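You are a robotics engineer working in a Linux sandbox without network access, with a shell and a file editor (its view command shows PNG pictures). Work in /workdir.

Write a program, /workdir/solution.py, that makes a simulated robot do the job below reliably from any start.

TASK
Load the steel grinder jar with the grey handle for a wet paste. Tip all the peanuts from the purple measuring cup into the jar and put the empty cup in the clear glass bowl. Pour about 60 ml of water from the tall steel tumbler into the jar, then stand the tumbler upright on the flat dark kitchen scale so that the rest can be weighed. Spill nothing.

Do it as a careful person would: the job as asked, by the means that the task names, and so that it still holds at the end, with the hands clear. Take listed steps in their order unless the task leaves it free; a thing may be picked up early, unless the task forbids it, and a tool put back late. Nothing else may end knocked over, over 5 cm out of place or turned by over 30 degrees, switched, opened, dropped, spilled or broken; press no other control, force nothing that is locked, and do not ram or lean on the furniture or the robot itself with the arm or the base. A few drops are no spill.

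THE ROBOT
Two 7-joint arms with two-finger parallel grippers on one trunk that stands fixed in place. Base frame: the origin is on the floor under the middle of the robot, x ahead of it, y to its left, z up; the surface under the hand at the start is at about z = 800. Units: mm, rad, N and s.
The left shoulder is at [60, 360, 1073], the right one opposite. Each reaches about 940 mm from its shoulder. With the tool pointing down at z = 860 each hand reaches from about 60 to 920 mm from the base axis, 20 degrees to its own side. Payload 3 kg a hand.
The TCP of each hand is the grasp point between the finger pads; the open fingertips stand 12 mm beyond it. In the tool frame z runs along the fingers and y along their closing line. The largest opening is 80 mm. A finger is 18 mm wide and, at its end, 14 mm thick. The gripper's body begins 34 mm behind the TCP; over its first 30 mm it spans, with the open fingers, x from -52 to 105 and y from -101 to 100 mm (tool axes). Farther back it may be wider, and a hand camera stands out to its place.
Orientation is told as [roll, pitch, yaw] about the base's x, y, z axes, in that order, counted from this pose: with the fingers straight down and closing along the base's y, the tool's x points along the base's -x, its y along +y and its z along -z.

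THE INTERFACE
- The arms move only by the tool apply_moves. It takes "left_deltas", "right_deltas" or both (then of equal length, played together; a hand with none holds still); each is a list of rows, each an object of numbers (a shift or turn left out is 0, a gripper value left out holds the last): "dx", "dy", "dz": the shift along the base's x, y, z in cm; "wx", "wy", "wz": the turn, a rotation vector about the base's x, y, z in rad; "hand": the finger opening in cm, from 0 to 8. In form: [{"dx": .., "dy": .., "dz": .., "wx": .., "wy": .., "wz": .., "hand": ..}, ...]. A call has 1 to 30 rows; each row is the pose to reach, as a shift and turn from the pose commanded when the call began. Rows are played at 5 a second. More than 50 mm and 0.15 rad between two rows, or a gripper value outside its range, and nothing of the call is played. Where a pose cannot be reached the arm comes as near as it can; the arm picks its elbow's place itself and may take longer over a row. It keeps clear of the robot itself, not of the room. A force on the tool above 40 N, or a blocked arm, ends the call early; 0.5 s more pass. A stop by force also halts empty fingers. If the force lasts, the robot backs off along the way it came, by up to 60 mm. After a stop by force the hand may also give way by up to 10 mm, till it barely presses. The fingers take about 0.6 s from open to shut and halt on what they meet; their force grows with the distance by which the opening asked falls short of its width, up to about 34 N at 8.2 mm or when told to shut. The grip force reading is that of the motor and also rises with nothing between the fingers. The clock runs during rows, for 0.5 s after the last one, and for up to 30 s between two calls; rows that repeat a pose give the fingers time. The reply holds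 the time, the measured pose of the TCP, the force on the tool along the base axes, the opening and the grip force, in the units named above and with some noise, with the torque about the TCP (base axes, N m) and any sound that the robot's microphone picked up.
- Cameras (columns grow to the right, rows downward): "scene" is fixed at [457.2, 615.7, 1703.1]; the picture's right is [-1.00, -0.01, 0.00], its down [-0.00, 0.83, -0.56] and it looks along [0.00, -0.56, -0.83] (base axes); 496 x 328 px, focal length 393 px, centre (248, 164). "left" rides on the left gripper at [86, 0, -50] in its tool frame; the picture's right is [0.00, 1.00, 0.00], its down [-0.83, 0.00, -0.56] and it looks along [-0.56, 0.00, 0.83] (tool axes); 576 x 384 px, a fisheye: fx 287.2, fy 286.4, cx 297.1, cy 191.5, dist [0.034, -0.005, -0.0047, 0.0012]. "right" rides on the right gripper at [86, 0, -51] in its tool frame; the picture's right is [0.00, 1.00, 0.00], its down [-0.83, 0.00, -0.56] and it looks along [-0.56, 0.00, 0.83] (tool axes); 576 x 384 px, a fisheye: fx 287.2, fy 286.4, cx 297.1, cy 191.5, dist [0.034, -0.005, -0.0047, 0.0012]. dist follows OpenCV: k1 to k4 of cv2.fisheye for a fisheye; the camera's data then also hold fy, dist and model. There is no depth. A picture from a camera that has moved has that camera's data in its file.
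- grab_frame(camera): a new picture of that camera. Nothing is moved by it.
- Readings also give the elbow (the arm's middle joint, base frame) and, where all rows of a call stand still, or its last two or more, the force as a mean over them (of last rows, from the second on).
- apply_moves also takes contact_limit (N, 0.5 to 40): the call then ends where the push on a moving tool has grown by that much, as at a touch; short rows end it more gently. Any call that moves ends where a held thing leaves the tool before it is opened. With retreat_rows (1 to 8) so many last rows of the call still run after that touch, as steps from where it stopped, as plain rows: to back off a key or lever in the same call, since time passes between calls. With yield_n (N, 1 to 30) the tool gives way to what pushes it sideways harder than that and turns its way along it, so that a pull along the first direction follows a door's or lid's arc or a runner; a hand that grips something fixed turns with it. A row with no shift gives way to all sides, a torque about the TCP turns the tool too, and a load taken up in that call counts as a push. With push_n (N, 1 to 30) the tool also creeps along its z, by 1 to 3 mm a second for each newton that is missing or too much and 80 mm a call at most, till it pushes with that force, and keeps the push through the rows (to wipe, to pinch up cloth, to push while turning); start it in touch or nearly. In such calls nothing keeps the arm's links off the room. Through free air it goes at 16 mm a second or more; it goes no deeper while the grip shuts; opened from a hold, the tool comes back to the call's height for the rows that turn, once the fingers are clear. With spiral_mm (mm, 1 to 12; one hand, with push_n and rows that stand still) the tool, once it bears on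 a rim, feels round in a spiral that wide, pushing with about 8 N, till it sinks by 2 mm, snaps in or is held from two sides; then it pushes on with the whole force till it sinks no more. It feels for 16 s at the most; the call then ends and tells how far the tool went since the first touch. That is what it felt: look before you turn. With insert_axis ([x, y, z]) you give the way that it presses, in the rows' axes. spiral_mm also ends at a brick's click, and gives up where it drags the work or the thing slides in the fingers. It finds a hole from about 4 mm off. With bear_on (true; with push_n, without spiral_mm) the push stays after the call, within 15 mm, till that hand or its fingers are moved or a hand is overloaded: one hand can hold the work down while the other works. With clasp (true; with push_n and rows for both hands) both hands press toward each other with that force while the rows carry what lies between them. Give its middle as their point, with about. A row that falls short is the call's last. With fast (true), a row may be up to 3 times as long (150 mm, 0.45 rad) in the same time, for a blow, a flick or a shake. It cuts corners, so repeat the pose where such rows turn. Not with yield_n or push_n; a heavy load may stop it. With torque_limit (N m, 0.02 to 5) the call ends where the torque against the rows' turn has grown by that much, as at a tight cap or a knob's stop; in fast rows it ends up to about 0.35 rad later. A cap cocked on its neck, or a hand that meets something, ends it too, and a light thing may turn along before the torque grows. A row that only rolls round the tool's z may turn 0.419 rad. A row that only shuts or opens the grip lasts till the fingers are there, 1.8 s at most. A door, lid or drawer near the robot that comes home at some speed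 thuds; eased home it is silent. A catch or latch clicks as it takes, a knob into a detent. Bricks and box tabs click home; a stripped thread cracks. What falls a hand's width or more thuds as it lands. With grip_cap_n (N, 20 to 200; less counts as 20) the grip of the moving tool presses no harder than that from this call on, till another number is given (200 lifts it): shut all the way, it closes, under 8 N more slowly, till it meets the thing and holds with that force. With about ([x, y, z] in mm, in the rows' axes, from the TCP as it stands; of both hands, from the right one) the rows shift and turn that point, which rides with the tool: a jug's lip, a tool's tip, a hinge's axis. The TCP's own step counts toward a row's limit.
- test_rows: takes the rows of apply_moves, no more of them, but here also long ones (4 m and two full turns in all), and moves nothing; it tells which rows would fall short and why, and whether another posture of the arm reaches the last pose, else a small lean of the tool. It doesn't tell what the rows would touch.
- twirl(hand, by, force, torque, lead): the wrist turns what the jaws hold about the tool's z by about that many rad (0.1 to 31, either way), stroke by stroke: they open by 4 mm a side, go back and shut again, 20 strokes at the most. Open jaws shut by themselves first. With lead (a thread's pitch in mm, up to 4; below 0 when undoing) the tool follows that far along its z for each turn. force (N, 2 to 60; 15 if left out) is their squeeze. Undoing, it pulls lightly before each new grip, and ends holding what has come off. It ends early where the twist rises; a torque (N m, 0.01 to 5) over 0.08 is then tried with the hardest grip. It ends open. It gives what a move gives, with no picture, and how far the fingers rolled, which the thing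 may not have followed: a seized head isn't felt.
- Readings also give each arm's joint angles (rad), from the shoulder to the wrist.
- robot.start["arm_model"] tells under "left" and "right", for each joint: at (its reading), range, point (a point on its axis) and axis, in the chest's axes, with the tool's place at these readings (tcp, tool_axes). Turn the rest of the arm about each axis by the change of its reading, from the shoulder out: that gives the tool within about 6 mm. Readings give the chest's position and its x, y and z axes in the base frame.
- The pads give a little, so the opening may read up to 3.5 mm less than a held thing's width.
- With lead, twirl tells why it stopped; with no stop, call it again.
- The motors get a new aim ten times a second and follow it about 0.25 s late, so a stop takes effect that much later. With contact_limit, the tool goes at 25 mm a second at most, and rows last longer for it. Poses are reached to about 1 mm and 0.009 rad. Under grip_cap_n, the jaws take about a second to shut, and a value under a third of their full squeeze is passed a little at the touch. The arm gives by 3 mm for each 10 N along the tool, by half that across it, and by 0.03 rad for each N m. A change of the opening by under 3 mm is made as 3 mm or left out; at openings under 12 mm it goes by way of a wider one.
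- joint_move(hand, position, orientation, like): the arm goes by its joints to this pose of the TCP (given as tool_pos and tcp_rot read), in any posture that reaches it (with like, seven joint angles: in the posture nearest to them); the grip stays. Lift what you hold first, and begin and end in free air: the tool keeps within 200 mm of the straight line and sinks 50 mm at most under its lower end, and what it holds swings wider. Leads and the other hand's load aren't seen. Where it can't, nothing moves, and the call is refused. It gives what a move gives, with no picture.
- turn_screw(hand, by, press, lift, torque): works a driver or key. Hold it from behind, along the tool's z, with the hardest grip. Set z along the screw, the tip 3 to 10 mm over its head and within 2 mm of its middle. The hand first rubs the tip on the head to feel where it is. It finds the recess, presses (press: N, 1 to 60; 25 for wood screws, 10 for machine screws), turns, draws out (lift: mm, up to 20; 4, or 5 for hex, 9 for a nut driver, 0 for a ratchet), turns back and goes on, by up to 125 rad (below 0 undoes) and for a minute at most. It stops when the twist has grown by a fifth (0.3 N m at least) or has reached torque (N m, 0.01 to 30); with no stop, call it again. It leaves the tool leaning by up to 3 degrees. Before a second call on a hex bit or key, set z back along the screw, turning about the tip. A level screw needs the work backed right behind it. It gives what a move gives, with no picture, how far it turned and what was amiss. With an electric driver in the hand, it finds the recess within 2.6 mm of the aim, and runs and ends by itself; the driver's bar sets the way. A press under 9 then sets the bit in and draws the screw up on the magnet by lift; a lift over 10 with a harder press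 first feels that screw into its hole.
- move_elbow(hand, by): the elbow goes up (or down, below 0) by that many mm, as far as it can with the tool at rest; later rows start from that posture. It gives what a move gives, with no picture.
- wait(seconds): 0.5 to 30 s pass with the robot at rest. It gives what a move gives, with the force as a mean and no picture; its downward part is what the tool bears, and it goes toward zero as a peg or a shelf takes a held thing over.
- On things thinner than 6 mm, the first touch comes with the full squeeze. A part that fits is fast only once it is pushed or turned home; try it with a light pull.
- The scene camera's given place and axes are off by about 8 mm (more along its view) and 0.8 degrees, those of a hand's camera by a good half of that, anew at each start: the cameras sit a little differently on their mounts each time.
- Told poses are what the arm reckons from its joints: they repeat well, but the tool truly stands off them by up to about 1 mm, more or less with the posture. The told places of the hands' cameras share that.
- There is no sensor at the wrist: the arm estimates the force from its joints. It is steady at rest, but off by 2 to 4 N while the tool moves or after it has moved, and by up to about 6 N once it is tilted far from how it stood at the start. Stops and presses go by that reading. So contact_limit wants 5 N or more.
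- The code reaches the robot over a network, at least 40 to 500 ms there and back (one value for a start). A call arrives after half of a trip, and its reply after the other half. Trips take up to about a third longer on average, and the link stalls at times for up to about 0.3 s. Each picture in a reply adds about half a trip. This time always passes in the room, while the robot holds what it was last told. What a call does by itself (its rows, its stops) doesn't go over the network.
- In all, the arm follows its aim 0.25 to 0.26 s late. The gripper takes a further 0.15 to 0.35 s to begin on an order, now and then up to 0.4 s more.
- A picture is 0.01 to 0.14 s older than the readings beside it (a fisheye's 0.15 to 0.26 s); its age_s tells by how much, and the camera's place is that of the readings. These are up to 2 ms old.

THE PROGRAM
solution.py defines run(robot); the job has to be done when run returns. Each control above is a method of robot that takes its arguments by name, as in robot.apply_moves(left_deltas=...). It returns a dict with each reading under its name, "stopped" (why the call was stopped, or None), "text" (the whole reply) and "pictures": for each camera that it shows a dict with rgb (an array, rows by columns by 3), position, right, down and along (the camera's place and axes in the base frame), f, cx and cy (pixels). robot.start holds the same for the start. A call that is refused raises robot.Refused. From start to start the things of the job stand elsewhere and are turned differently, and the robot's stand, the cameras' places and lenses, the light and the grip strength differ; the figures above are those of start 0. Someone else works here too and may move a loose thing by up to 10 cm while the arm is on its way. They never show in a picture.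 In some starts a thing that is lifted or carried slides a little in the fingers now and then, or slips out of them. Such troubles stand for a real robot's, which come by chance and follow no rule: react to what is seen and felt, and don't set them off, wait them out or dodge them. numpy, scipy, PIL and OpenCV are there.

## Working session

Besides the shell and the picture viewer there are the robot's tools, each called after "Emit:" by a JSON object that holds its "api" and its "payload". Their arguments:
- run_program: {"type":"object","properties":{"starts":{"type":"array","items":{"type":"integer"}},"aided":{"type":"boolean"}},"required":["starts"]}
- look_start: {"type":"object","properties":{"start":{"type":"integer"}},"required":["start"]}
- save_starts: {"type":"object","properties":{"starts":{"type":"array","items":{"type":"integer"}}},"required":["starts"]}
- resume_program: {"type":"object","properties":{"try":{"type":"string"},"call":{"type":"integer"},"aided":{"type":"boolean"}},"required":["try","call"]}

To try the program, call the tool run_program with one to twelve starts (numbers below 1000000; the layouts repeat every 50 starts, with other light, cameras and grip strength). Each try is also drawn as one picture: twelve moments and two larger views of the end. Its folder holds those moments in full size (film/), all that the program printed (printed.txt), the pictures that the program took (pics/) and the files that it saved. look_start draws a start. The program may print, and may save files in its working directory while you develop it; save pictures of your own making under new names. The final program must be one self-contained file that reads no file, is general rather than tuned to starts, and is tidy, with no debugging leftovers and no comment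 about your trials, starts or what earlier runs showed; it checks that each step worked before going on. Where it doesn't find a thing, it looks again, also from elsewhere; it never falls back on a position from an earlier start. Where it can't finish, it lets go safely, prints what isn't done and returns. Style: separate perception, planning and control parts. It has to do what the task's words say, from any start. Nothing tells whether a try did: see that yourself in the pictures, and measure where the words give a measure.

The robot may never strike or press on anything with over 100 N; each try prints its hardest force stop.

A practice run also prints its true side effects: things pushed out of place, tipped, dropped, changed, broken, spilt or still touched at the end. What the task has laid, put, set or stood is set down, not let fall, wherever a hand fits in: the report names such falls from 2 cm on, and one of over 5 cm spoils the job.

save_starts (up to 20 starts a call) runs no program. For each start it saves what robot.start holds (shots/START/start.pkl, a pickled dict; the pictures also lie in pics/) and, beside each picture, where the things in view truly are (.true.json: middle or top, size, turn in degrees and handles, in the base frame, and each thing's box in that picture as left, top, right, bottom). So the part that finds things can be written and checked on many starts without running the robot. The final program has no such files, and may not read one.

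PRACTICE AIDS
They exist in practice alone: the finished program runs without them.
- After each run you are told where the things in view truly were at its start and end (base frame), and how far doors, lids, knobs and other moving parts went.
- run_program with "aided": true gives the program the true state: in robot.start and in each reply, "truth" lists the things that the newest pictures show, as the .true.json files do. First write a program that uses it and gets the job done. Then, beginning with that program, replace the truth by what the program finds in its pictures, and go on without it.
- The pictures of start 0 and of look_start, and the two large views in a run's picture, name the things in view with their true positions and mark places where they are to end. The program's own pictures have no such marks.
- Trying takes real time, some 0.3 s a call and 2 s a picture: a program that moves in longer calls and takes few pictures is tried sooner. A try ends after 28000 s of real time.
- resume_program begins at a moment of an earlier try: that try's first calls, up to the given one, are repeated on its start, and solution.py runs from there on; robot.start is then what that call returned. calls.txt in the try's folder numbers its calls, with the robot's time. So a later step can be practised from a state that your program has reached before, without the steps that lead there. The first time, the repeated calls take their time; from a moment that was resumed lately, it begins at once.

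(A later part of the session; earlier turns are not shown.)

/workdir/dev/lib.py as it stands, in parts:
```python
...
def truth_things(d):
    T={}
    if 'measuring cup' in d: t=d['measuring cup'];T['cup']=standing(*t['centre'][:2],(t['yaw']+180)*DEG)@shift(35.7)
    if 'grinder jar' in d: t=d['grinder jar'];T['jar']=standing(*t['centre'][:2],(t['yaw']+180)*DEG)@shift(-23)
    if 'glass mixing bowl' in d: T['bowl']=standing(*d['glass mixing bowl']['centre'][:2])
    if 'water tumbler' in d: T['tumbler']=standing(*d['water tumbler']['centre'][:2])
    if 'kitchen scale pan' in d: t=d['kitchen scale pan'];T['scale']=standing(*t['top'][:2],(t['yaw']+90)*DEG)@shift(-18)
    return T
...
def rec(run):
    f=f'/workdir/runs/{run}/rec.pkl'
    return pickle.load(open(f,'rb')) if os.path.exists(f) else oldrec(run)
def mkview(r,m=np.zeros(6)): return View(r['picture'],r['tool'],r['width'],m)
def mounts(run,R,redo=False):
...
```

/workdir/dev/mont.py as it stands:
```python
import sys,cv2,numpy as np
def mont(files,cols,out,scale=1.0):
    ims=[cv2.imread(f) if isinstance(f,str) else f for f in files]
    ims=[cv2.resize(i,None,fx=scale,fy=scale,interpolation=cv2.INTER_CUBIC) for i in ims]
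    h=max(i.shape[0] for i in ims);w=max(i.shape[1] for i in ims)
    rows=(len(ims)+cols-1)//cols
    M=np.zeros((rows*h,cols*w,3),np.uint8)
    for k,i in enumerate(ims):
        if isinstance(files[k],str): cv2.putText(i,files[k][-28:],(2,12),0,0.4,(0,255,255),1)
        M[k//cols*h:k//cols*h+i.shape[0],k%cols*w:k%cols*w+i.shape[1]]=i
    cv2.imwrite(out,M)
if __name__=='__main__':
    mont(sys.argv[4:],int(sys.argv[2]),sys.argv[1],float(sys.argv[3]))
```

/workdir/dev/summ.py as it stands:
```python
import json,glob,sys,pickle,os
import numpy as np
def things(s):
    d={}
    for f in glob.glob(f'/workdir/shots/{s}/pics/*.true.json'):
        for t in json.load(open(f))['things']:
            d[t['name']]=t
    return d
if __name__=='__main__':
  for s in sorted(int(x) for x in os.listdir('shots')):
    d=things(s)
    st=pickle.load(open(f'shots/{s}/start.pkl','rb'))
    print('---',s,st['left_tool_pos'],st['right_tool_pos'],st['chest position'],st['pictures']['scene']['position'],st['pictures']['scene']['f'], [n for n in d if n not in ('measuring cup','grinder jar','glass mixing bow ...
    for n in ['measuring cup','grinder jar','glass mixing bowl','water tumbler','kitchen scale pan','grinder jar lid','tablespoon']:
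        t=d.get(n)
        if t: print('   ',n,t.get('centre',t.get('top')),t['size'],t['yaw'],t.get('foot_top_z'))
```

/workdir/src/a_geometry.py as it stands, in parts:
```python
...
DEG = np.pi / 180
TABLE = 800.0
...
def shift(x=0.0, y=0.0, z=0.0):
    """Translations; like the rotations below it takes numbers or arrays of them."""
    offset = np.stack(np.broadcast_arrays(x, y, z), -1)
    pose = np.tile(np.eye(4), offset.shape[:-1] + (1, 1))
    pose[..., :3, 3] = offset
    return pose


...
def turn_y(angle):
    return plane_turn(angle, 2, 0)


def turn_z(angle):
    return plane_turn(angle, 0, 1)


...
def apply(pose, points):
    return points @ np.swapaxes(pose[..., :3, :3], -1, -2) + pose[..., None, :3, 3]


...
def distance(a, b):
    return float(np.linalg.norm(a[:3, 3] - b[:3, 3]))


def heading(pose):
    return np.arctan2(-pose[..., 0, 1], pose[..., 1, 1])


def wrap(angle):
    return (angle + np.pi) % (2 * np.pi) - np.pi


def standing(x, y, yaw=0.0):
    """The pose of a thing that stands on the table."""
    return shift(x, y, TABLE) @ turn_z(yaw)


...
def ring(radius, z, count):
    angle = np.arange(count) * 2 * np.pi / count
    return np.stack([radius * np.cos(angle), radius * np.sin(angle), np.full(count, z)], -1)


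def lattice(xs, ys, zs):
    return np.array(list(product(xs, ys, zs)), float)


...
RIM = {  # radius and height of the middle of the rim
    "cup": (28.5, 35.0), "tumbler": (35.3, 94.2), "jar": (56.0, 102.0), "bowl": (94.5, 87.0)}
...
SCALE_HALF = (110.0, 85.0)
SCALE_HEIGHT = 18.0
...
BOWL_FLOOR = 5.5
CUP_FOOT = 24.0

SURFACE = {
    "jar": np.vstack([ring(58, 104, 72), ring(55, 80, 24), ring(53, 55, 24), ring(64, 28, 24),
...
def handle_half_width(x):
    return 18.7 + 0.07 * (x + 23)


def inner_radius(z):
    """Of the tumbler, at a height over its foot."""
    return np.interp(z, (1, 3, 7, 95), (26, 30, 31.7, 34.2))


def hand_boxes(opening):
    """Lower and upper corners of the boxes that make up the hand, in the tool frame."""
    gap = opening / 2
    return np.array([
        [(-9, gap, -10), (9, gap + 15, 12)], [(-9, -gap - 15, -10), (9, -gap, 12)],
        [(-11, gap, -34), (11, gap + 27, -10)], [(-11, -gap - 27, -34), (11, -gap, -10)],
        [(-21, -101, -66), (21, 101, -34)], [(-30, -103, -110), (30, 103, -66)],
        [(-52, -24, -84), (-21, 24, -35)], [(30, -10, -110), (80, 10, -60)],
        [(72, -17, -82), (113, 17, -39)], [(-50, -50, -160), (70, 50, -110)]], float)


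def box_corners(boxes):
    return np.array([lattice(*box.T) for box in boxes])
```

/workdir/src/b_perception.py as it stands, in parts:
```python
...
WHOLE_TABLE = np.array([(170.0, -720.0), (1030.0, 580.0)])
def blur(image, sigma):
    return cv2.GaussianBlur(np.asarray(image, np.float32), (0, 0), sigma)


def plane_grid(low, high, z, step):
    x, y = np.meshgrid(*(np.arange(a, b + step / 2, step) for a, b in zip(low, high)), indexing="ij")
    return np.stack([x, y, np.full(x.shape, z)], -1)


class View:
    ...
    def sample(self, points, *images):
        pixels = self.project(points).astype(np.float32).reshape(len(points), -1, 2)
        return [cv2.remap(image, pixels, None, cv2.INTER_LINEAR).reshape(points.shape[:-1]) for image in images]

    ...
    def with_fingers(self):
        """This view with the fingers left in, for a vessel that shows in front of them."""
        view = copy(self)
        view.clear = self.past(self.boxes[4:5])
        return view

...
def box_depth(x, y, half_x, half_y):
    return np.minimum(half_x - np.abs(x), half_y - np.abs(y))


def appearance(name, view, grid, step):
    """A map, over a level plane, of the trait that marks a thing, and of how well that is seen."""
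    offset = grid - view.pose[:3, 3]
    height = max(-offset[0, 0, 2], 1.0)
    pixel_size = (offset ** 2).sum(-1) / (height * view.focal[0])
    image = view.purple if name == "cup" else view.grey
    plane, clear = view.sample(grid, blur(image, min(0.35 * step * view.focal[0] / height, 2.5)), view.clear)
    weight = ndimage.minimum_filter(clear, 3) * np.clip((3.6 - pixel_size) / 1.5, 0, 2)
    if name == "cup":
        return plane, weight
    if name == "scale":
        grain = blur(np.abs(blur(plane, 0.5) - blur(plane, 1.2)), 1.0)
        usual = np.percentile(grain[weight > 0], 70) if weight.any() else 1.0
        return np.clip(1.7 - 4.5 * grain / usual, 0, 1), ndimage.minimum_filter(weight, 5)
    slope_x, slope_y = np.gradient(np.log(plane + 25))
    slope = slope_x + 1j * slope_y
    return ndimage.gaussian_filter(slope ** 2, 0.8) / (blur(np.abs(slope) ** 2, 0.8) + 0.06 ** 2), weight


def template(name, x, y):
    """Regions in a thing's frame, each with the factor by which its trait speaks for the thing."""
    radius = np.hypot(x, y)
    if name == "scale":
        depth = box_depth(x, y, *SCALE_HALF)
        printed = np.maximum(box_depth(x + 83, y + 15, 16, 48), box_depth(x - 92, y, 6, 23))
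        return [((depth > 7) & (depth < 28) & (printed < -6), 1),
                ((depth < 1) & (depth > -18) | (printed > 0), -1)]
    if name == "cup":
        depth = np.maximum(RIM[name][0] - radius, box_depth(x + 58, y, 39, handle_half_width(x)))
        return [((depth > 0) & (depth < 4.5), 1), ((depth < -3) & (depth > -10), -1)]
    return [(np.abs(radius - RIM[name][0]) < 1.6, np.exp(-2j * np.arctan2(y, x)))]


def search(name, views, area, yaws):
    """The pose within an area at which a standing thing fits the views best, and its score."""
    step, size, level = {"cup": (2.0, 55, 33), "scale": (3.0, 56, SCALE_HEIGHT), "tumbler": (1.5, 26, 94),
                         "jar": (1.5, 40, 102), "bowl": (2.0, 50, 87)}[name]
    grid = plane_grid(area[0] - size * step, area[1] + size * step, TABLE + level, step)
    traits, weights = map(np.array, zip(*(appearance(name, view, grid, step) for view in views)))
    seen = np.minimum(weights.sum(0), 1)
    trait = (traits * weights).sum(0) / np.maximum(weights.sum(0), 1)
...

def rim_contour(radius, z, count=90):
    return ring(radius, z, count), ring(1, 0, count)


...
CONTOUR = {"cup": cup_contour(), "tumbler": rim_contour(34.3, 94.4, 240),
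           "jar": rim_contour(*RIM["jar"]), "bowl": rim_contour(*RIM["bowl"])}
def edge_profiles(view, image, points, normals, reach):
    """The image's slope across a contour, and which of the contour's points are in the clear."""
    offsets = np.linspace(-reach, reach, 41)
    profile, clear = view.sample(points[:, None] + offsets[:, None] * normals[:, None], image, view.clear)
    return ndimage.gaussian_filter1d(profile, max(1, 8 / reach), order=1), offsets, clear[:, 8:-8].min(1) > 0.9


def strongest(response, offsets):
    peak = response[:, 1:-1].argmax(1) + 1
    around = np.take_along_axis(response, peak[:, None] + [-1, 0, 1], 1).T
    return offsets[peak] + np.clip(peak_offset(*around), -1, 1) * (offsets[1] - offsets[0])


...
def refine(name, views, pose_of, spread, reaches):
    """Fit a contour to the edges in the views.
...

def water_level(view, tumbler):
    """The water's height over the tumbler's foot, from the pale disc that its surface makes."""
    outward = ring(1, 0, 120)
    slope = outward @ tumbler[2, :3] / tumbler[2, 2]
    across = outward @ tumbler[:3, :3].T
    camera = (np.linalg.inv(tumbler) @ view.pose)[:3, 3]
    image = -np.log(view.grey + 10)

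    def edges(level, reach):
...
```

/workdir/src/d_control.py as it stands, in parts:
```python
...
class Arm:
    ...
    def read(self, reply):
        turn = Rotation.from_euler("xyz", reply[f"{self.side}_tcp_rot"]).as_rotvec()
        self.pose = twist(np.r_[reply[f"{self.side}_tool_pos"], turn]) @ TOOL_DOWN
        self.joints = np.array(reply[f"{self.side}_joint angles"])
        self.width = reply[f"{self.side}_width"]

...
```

View /tmp/m1.png

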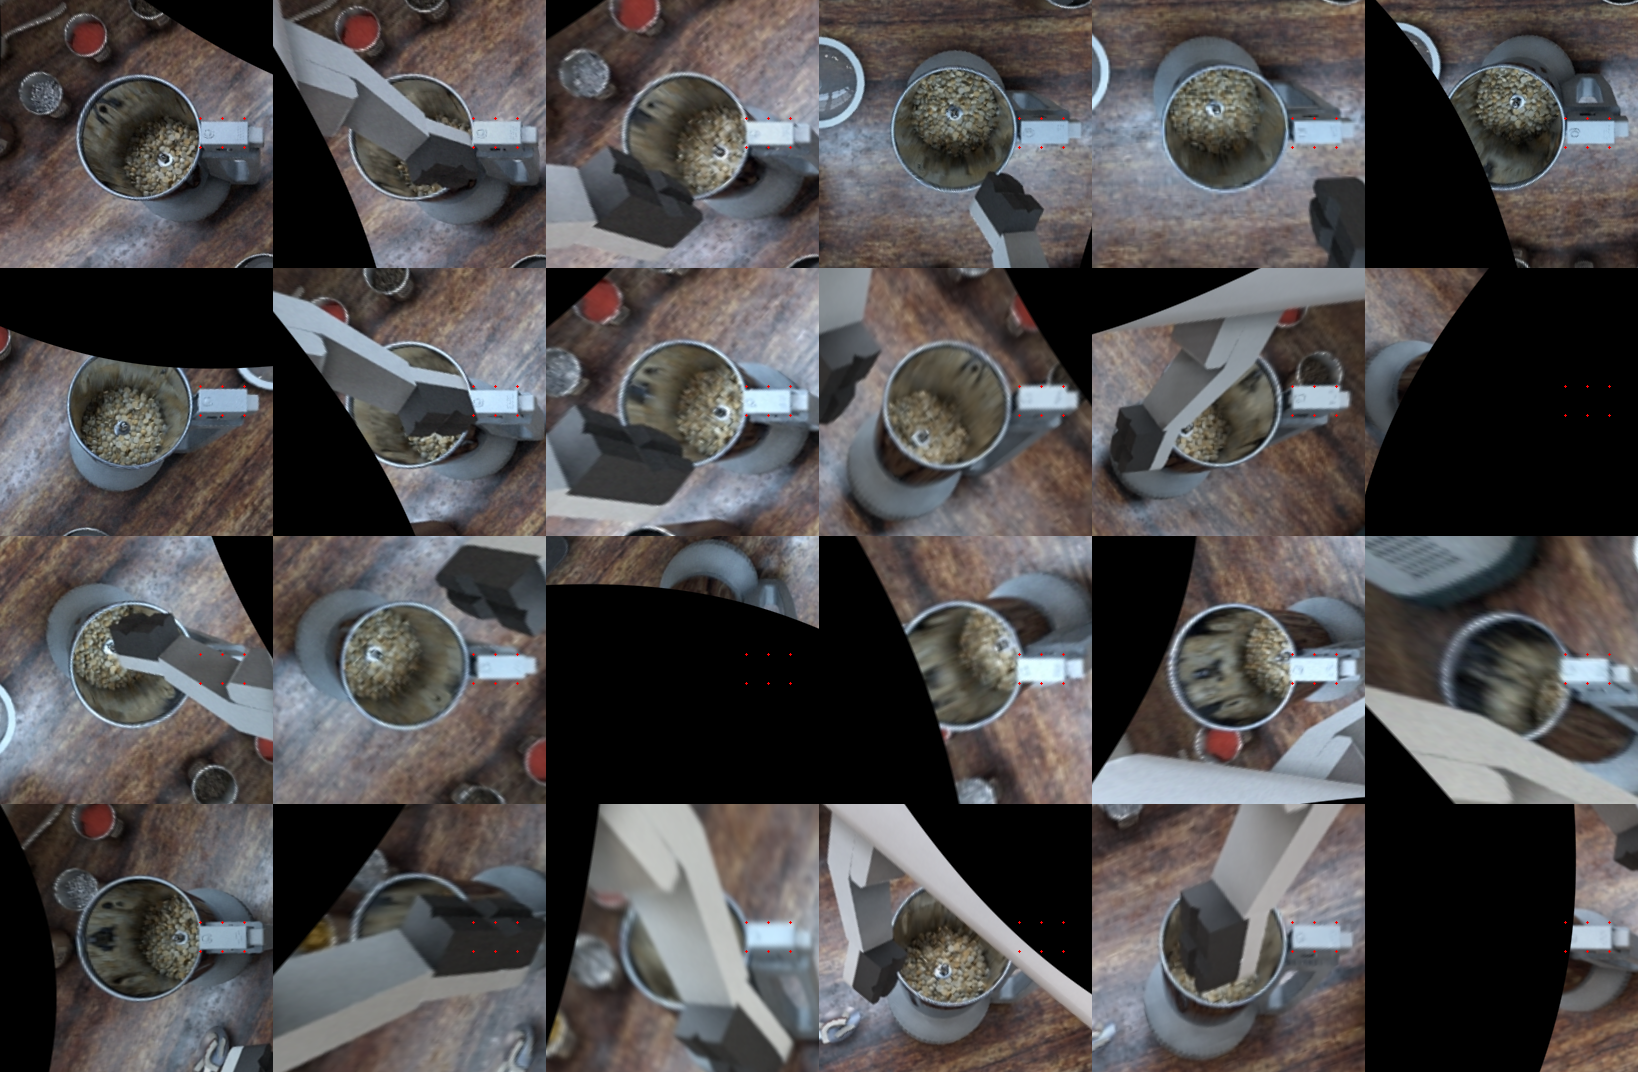

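```bash
cd /workdir && python3 - <<'EOF'
s=open('src/b_perception.py').read()
a=s.index('def appearance');b=s.index('def rim_contour')
s=s[:a]+'''def appearance(name, view, grid, step):
    """Maps, over a level plane, of the traits that mark a thing, and of how well they are seen."""
    offset = grid - view.pose[:3, 3]
    height = max(-offset[0, 0, 2], 1.0)
    pixel_size = (offset ** 2).sum(-1) / (height * view.focal[0])
    image = view.purple if name == "cup" else view.grey
    plane, clear = view.sample(grid, blur(image, min(0.35 * step * view.focal[0] / height, 2.5)), view.clear)
    steep = np.linalg.norm(offset, axis=-1) < 2.5 * height
    weight = ndimage.minimum_filter(clear, 5) * np.clip((3.6 - pixel_size) / 1.5, 0, 2) * steep

    def relative(values):
        return values / max(np.percentile(values[weight > 0], 70) if weight.any() else 0, 0.1)

    if name == "cup":
        return [plane], weight
    if name == "scale":
        grain = blur(np.abs(blur(plane, 0.5) - blur(plane, 1.2)), 1.0)
        return [np.clip(1.7 - 4.5 * relative(grain), 0, 1)], weight
    slope_x, slope_y = np.gradient(np.log(plane + 25))
    slope = slope_x + 1j * slope_y
    edge_direction = ndimage.gaussian_filter(slope ** 2, 0.8) / (blur(np.abs(slope) ** 2, 0.8) + 0.06 ** 2)
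    return [edge_direction, np.clip(2 * relative(plane) - 1.3, 0, 1)], weight


def template(name, x, y):
    """Regions in a thing's frame, each with a trait and the factor by which it speaks for the thing."""
    radius = np.hypot(x, y)
    if name == "scale":
        depth = box_depth(x, y, *SCALE_HALF)
        printed = np.maximum(box_depth(x + 83, y + 15, 16, 48), box_depth(x - 92, y, 6, 23))
        return [((depth > 7) & (depth < 28) & (printed < -6), 0, 1),
                ((depth < 1) & (depth > -18) | (printed > 0), 0, -1)]
    if name == "cup":
        depth = np.maximum(RIM[name][0] - radius, box_depth(x + 58, y, 38, handle_half_width(x)))
        return [((depth > 0) & (depth < 4.5), 0, 1), ((depth < -3) & (depth > -10), 0, -0.8)]
    regions = [(np.abs(radius - RIM[name][0]) < 1.6, 0, np.exp(-2j * np.arctan2(y, x)))]
    if name == "tumbler":
        regions.append(((radius > 18) & (radius < 32), 1, -0.8))
    return regions


def search(name, views, area, yaws):
    """The pose within an area at which a standing thing fits the views best, and its score."""
    step, size, level = {"cup": (2.0, 55, 33), "scale": (3.0, 56, SCALE_HEIGHT), "tumbler": (1.5, 50, 94),
                         "jar": (1.5, 42, 102), "bowl": (2.0, 52, 87)}[name]
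    grid = plane_grid(area[0] - size * step, area[1] + size * step, TABLE + level, step)
    traits, weights = map(np.array, zip(*(appearance(name, view, grid, step) for view in views)))
    seen = np.minimum(weights.sum(0), 1)
    traits = (traits * weights[:, None]).sum(0) / np.maximum(weights.sum(0), 1)
    around = plane_grid([-size * step] * 2, [size * step] * 2, 0, step)
    best = None, -np.inf
    for yaw in yaws:
        local = around @ turn_z(yaw)[:3, :3]
        score = 0
        for number, (region, trait, factor) in enumerate(template(name, local[..., 0], local[..., 1])):
            share = signal.correlate(seen, region / region.sum(), "valid", "fft")
            total = signal.correlate(traits[trait], np.conj(factor) * region / region.sum(), "valid", "fft")
            score += total.real / (np.maximum(0.75 * share + 0.25, 0.5) if number == 0 else share + 0.02)
        peak = np.unravel_index(score.argmax(), score.shape)
        if score[peak] > best[1]:
            best = standing(*grid[size:, size:][peak][:2], yaw), score[peak]
    return best


'''+s[b:]
a=s.index('def water_level')
s=s[:a]+'''def jar_with_handle(views, jar):
    """The jar turned toward the pale bar that is the top of its handle, if that shows."""
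    yaws = np.arange(0, 360, 3) * DEG
    points = apply(jar @ turn_z(yaws), lattice(range(64, 101, 4), (-14.5, -6, 6, 14.5), (110,)))
    total = count = 0
    for view in views:
        grey, clear = view.sample(points.reshape(len(yaws), -1, 4, 3), np.log(view.grey + 25), view.clear)
        seen = clear.min(-1) > 0.9
        contrast = grey[..., 1:3].min(-1) - grey[..., ::3].max(-1)
        total += (np.clip(contrast, -0.1, 0.3) * seen).sum(1)
        count += seen.sum(1)
    score = total / (count + 5)
    return jar @ turn_z(yaws[score.argmax()]) if score.max() > 0.08 else None


def locate(name, views, last=None):
    """The pose of a standing thing, sought where it last was, else around there, else anywhere."""
    def yaws(middle, most):
        return middle + np.arange(-most, most + 1, 6) * DEG if name in ("cup", "scale") else [middle]

    if last is None:
        pose, score = search(name, views, WHOLE_TABLE, yaws(0, 180))
    else:
        pose, score = search(name, views, last[:2, 3] + [[-6], [6]], yaws(heading(last), 6))
        if score < 0.6:
            most = 180 if name == "cup" else 48
            pose, score = search(name, views, last[:2, 3] + [[-130], [130]], yaws(heading(last), most))
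    DBG.append(score)
    if score < 0.5:
        return None
    if name in CONTOUR:
        coarse = pose
        spread = (5, 5, 0.1 if name == "cup" else 1e-3)
        pose, seen, fits = refine(name, views, lambda v: coarse @ shift(*v[:2]) @ turn_z(v[2]), spread, (9, 6, 5))
        DBG.append((seen,fits))
        if seen < 0.3 or fits < 0.45:
            return None
    if name == "jar" and (last is None or distance(pose, last) > 8):
        return jar_with_handle(views, pose)
    return pose


def held_pose(name, view, expected):
    """The pose of a vessel that may have slid between the pads, or None if it does not show."""
    view = view.with_fingers()
    in_tool = np.linalg.inv(view.tool) @ expected
    spread = (5, 1, 5, 0.1 if name == "cup" else 1e-4, 0.02 if name == "cup" else 1e-4)

    def pose_of(values):
        return view.tool @ shift(*values[:3]) @ turn_y(values[3]) @ in_tool @ turn_z(values[4])

    for reaches in ((4, 2.5, 2.5), (14, 9, 6, 4, 2.5)):
        pose, seen, fits = refine(name, [view], pose_of, spread, reaches)
        DBG.append((seen,fits))
        if seen > 0.4 and fits > 0.65:
            return pose
    return None


def water_disc(view, tumbler, pitches):
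    """The tumbler's pose and the water's level in it, from the pale disc of the surface.

    The disc's size tells the level, and its place within the rim how far the tumbler leans.
    """
    height = RIM["tumbler"][1]
    outward = ring(1, 0, 120)
    image = -np.log(view.grey + 10)

    def pitched(pitch):
        return tumbler @ shift(z=height) @ turn_y(pitch) @ shift(z=-height)

    def edges(level, pitch, reach):
        pose = pitched(pitch)
        points = outward * inner_radius(level)
        points[:, 2] = level - points @ pose[2, :3] / pose[2, 2]
        response, offsets, seen = edge_profiles(view, image, apply(pose, points), outward @ pose[:3, :3].T, reach)
        to_camera = (np.linalg.inv(pose) @ view.pose)[:3, 3] - points
        at_rim = points + to_camera * (height - points[:, 2:]) / to_camera[:, 2:]
        seen &= np.hypot(at_rim[:, 0], at_rim[:, 1]) < inner_radius(height) - 3
        return response[seen], offsets, outward[seen], to_camera[:, 2].mean()

    def support(guess):
        response = edges(*guess, 3.0)[0]
        return np.clip(response[:, 13:28].max(1), 0, 0.04).sum() / max(len(response), 50)

    level, pitch = max(product(np.arange(8.0, 86.0, 2.5), pitches), key=support)
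    for reach in (3.0, 2.0, 2.0, 2.0):
        response, offsets, normals, depth = edges(level, pitch, reach)
        if len(normals) < 30:
            return None
        found = strongest(response, offsets)
        fit = least_squares(lambda x: normals[:, :2] @ x[:2] + x[2] - found, np.zeros(3), loss="cauchy", f_scale=0.2)
        pitch -= fit.x[0] / max(height - level, 15)
        level = np.clip(level + fit.x[2] / (WALL_SLOPE + inner_radius(level) / depth), 4, 90)
    DBG.append(np.mean(np.abs(fit.fun) < 0.4))
    return (pitched(pitch), level) if np.mean(np.abs(fit.fun) < 0.4) > 0.6 else None


def measure_water(view, tumbler):
    """The pose of the held, upright tumbler and the volume of its water, or None."""
    for pitches in (np.arange(-14, 15, 2) * DEG, [0.0]):
        tumbler = held_pose("tumbler", view, tumbler)
        disc = None if tumbler is None else water_disc(view.with_fingers(), tumbler, pitches)
        if disc is None:
            return None
        tumbler, level = disc
    return tumbler, water_volume(level)


def peanuts_show(view, cup):
    """Whether anything of a peanut's colour and of some size is seen within the cup's rim."""
    disc = plane_grid((-26, -26), (26, 26), RIM["cup"][1], 1.0)
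    tan = view.sample(apply(cup, disc), view.tan)[0]
    DBG.append(np.sum((tan > 0.02) & (np.hypot(disc[..., 0], disc[..., 1]) < 25)))
    return np.sum((tan > 0.02) & (np.hypot(disc[..., 0], disc[..., 1]) < 25)) > 12
DBG=[]
'''
open('src/b_perception.py','w').write(s)
g=open('src/a_geometry.py').read()
a=g.index('def inner_radius');b=g.index('def hand_boxes')
g=g[:a]+'''def inner_radius(z):
    """Of the tumbler, at a height over its foot; its wall rounds off into the floor."""
    return 31.15 + WALL_SLOPE * z - (6 - np.sqrt(36 - np.clip(7 - z, 0, 6) ** 2))


def water_volume(level):
    z = np.linspace(1, level, 200)
    return np.pi * np.mean(inner_radius(z) ** 2) * (level - 1) / 1000


def water_kept(tilt):
    """The most that the tumbler holds at a tilt; the water stands a little over the lip."""
    z = np.linspace(1, 95, 200)
    radius = inner_radius(z)
    edge = np.clip((radius[-1] - ((95 - z) * np.cos(tilt) + 1.8) / np.sin(tilt)) / radius, -1, 1)
    return np.mean(radius ** 2 * (np.arccos(edge) - edge * np.sqrt(1 - edge ** 2))) * 94 / 1000


'''+g[b:]
g=g.replace('CUP_FOOT = 24.0\n','CUP_FOOT = 24.0\nWALL_SLOPE = 0.038\n')
open('src/a_geometry.py','w').write(g)
EOF
cat > dev/t6.py <<'EOF'
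from lib import *
def err(p,t,n): return 'None' if p is None else '%.1f'%distance(p,t)+('/%.0f'%(wrap(heading(p)-heading(t))/DEG) if n in('cup','jar','scale') else '')
for run in sorted(x for x in os.listdir('runs') if x.startswith('009'))[int(sys.argv[1])::2]:
    R=rec(run);M=mounts(run,R);V=[mkview(r,M[r['side']]) for r in R];T=truth_things(R[-1]['truth'])
    for n in T:
        DBG.clear();p=locate(n,V[:7])
        line='%2s %-7s all %s %s |'%(run[9:],n,err(p,T[n],n),np.hstack(DBG))
        for v in V:
            DBG.clear();p=locate(n,[v],shift(50,-60)@T[n])
            line+=' -' if p is None else ' %s'%err(p,T[n],n)
        if n=='tumbler':
            for v in V[6:8]:
                p=locate(n,[v],T[n]);w=water_disc(v,p,[0]);line+='  W %s'%(w and '%.0f'%water_volume(w[1]))
        print(line,flush=True)
EOF
(python3 dev/t6.py 0 > /tmp/a.txt 2>&1 &  python3 dev/t6.py 1 > /tmp/b.txt 2>&1; wait); cat /tmp/a.txt /tmp/b.txt | sort -k2,2
```

```text
 1 bowl    all None [0.83 2.79 0.44] | 1.8 3.9 3.8 - - - - - - -
 3 bowl    all None [0.74 1.24 0.35] | - - - - - - - - - -
 4 bowl    all 0.2 [0.66 1.2  0.57] | 0.4 - - - - - - - - -
 5 bowl    all 2.4 [0.82 2.04 0.53] | 0.3 2.4 3.1 - - - - - - -
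 6 bowl    all 1.3 [0.79 2.9  0.59] | 0.5 1.5 2.5 - - - - - - -
 7 bowl    all None [0.78 2.2  0.41] | 2.1 - 2.5 - - - - - - -
10 bowl    all 2.6 [0.82 2.84 0.49] | 0.5 2.9 3.3 - - - - - - -
15 bowl    all 2.8 [0.73 1.13 0.45] | 2.9 - - - - - - - - -
 1 cup     all None [0.65 4.73 0.39] | 1.7/-1 1.3/-1 - 3.7/0 3.9/-1 - 16.1/-10 - 2.7/-1 1.6/-0
 3 cup     all 1.2/1 [0.61 5.3  0.5 ] | - 0.9/0 5.8/3 - 1.6/2 - 2.3/1 2.3/1 1.2/1 0.7/1
 4 cup     all None [0.67 4.78 0.3 ] | 2.7/-1 1.3/-1 - - 1.6/-2 - 3.7/0 4.0/-2 0.2/-2 0.8/-2
 5 cup     all 1.2/1 [0.69 4.34 0.49] | 2.0/1 1.2/0 1.5/1 1.0/2 14.3/2 - - - 2.3/-0 0.5/1
 6 cup     all 3.5/1 [0.59 4.31 0.51] | 1.1/-0 0.7/1 11.5/5 4.3/1 4.2/1 - - - 1.5/-0 1.5/-0
 7 cup     all 1.4/1 [0.66 3.97 0.54] | 6.3/1 0.6/-0 - 1.7/-1 3.0/-0 - - - 0.7/-0 0.2/0
10 cup     all None [0.7  4.99 0.4 ] | - 2.1/1 - - 1.0/0 - 3.3/2 1.5/1 2.3/-1 1.9/-1
15 cup     all None [0.59 4.27 0.45] | 3.0/0 3.7/-2 - - 2.8/2 - 0.0/-0 5.1/-0 1.2/-0 1.1/-0
 1 jar     all 0.5/0 [0.87 3.22 0.65] | - - - - - - - - - -
 3 jar     all 2.5/-1 [0.88 2.54 0.56] | - - - - - - - - - -
 4 jar     all 2.9/1 [0.85 3.56 0.62] | - - - - - - - - - -
 5 jar     all 0.7/2 [0.77 1.91 0.59] | - - - 2.0/3 1.6/0 - - - - -
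 6 jar     all 0.9/-3 [0.86 1.21 0.61] | - - - - - - 1.1/-3 - - -
 7 jar     all 1.1/-2 [0.8  2.39 0.62] | - - - - - - - - - -
10 jar     all 1.4/1 [0.85 4.59 0.56] | - - - - - - - - - -
15 jar     all 1.8/-2 [0.81 2.83 0.47] | - - - - - - - - - -
 1 scale   all 3.2/0 [0.83] | - - - 2.8/0 5.4/0 5.1/0 2.2/0 5.4/0 - -
 3 scale   all 5.0/0 [0.87] | - - - 5.1/0 8.1/0 5.1/0 5.1/0 4.5/0 5.1/0 53.0/0
 4 scale   all 3.0/0 [0.83] | - - - 5.1/0 5.1/0 4.5/0 1.4/0 - 7.1/0 -
 5 scale   all 8.2/0 [0.81] | - - - 8.1/0 8.1/0 5.1/0 5.1/0 8.1/0 - -
 6 scale   all 5.8/0 [0.84] | - - - 5.1/0 8.1/0 6.4/0 2.2/0 5.1/0 - -
 7 scale   all 6.1/0 [0.83] | - - - 5.1/0 8.1/0 6.4/0 5.1/0 4.5/0 5.1/0 -
10 scale   all 4.0/0 [0.81] | - - - 8.2/0 8.2/0 5.1/0 5.1/0 5.1/0 5.1/0 4.1/0
15 scale   all 4.2/0 [0.83] | - - - 5.1/0 6.4/0 5.1/0 2.8/0 - 2.2/0 -
 1 tumbler all 2.1 [0.7  4.88 0.89] | 1.6 - 145.8 2.3 2.1 2.2 2.2 2.4 0.8 0.4  W 162  W 157
 3 tumbler all 0.3 [0.83 4.93 0.86] | 2.4 2.0 - 0.5 0.3 0.3 0.3 0.8 1.1 0.8  W 166  W 161
 4 tumbler all 1.4 [0.76 4.81 0.74] | 3.0 1.5 2.2 1.6 - - 1.0 1.3 3.2 3.2  W 165  W 161
 5 tumbler all 1.1 [0.81 5.   0.9 ] | 2.5 2.0 - 1.1 1.3 1.2 0.7 0.5 0.9 1.2  W 169  W 163
 6 tumbler all 0.3 [0.78 5.75 0.78] | - - 3.0 0.9 0.4 0.4 1.1 0.9 1.3 -  W 165  W 159
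 7 tumbler all 1.3 [0.76 5.   0.87] | 1.1 - - 1.9 1.2 1.5 1.1 1.3 - -  W 172  W 163
10 tumbler all 1.1 [0.74 4.01 0.8 ] | 2.3 - - 1.5 0.9 - 1.5 1.4 1.8 2.3  W 164  W 158
15 tumbler all 0.7 [0.75 4.45 0.63] | 0.6 1.6 2.3 2.0 - - 1.4 1.7 2.3 -  W 167  W 161
```

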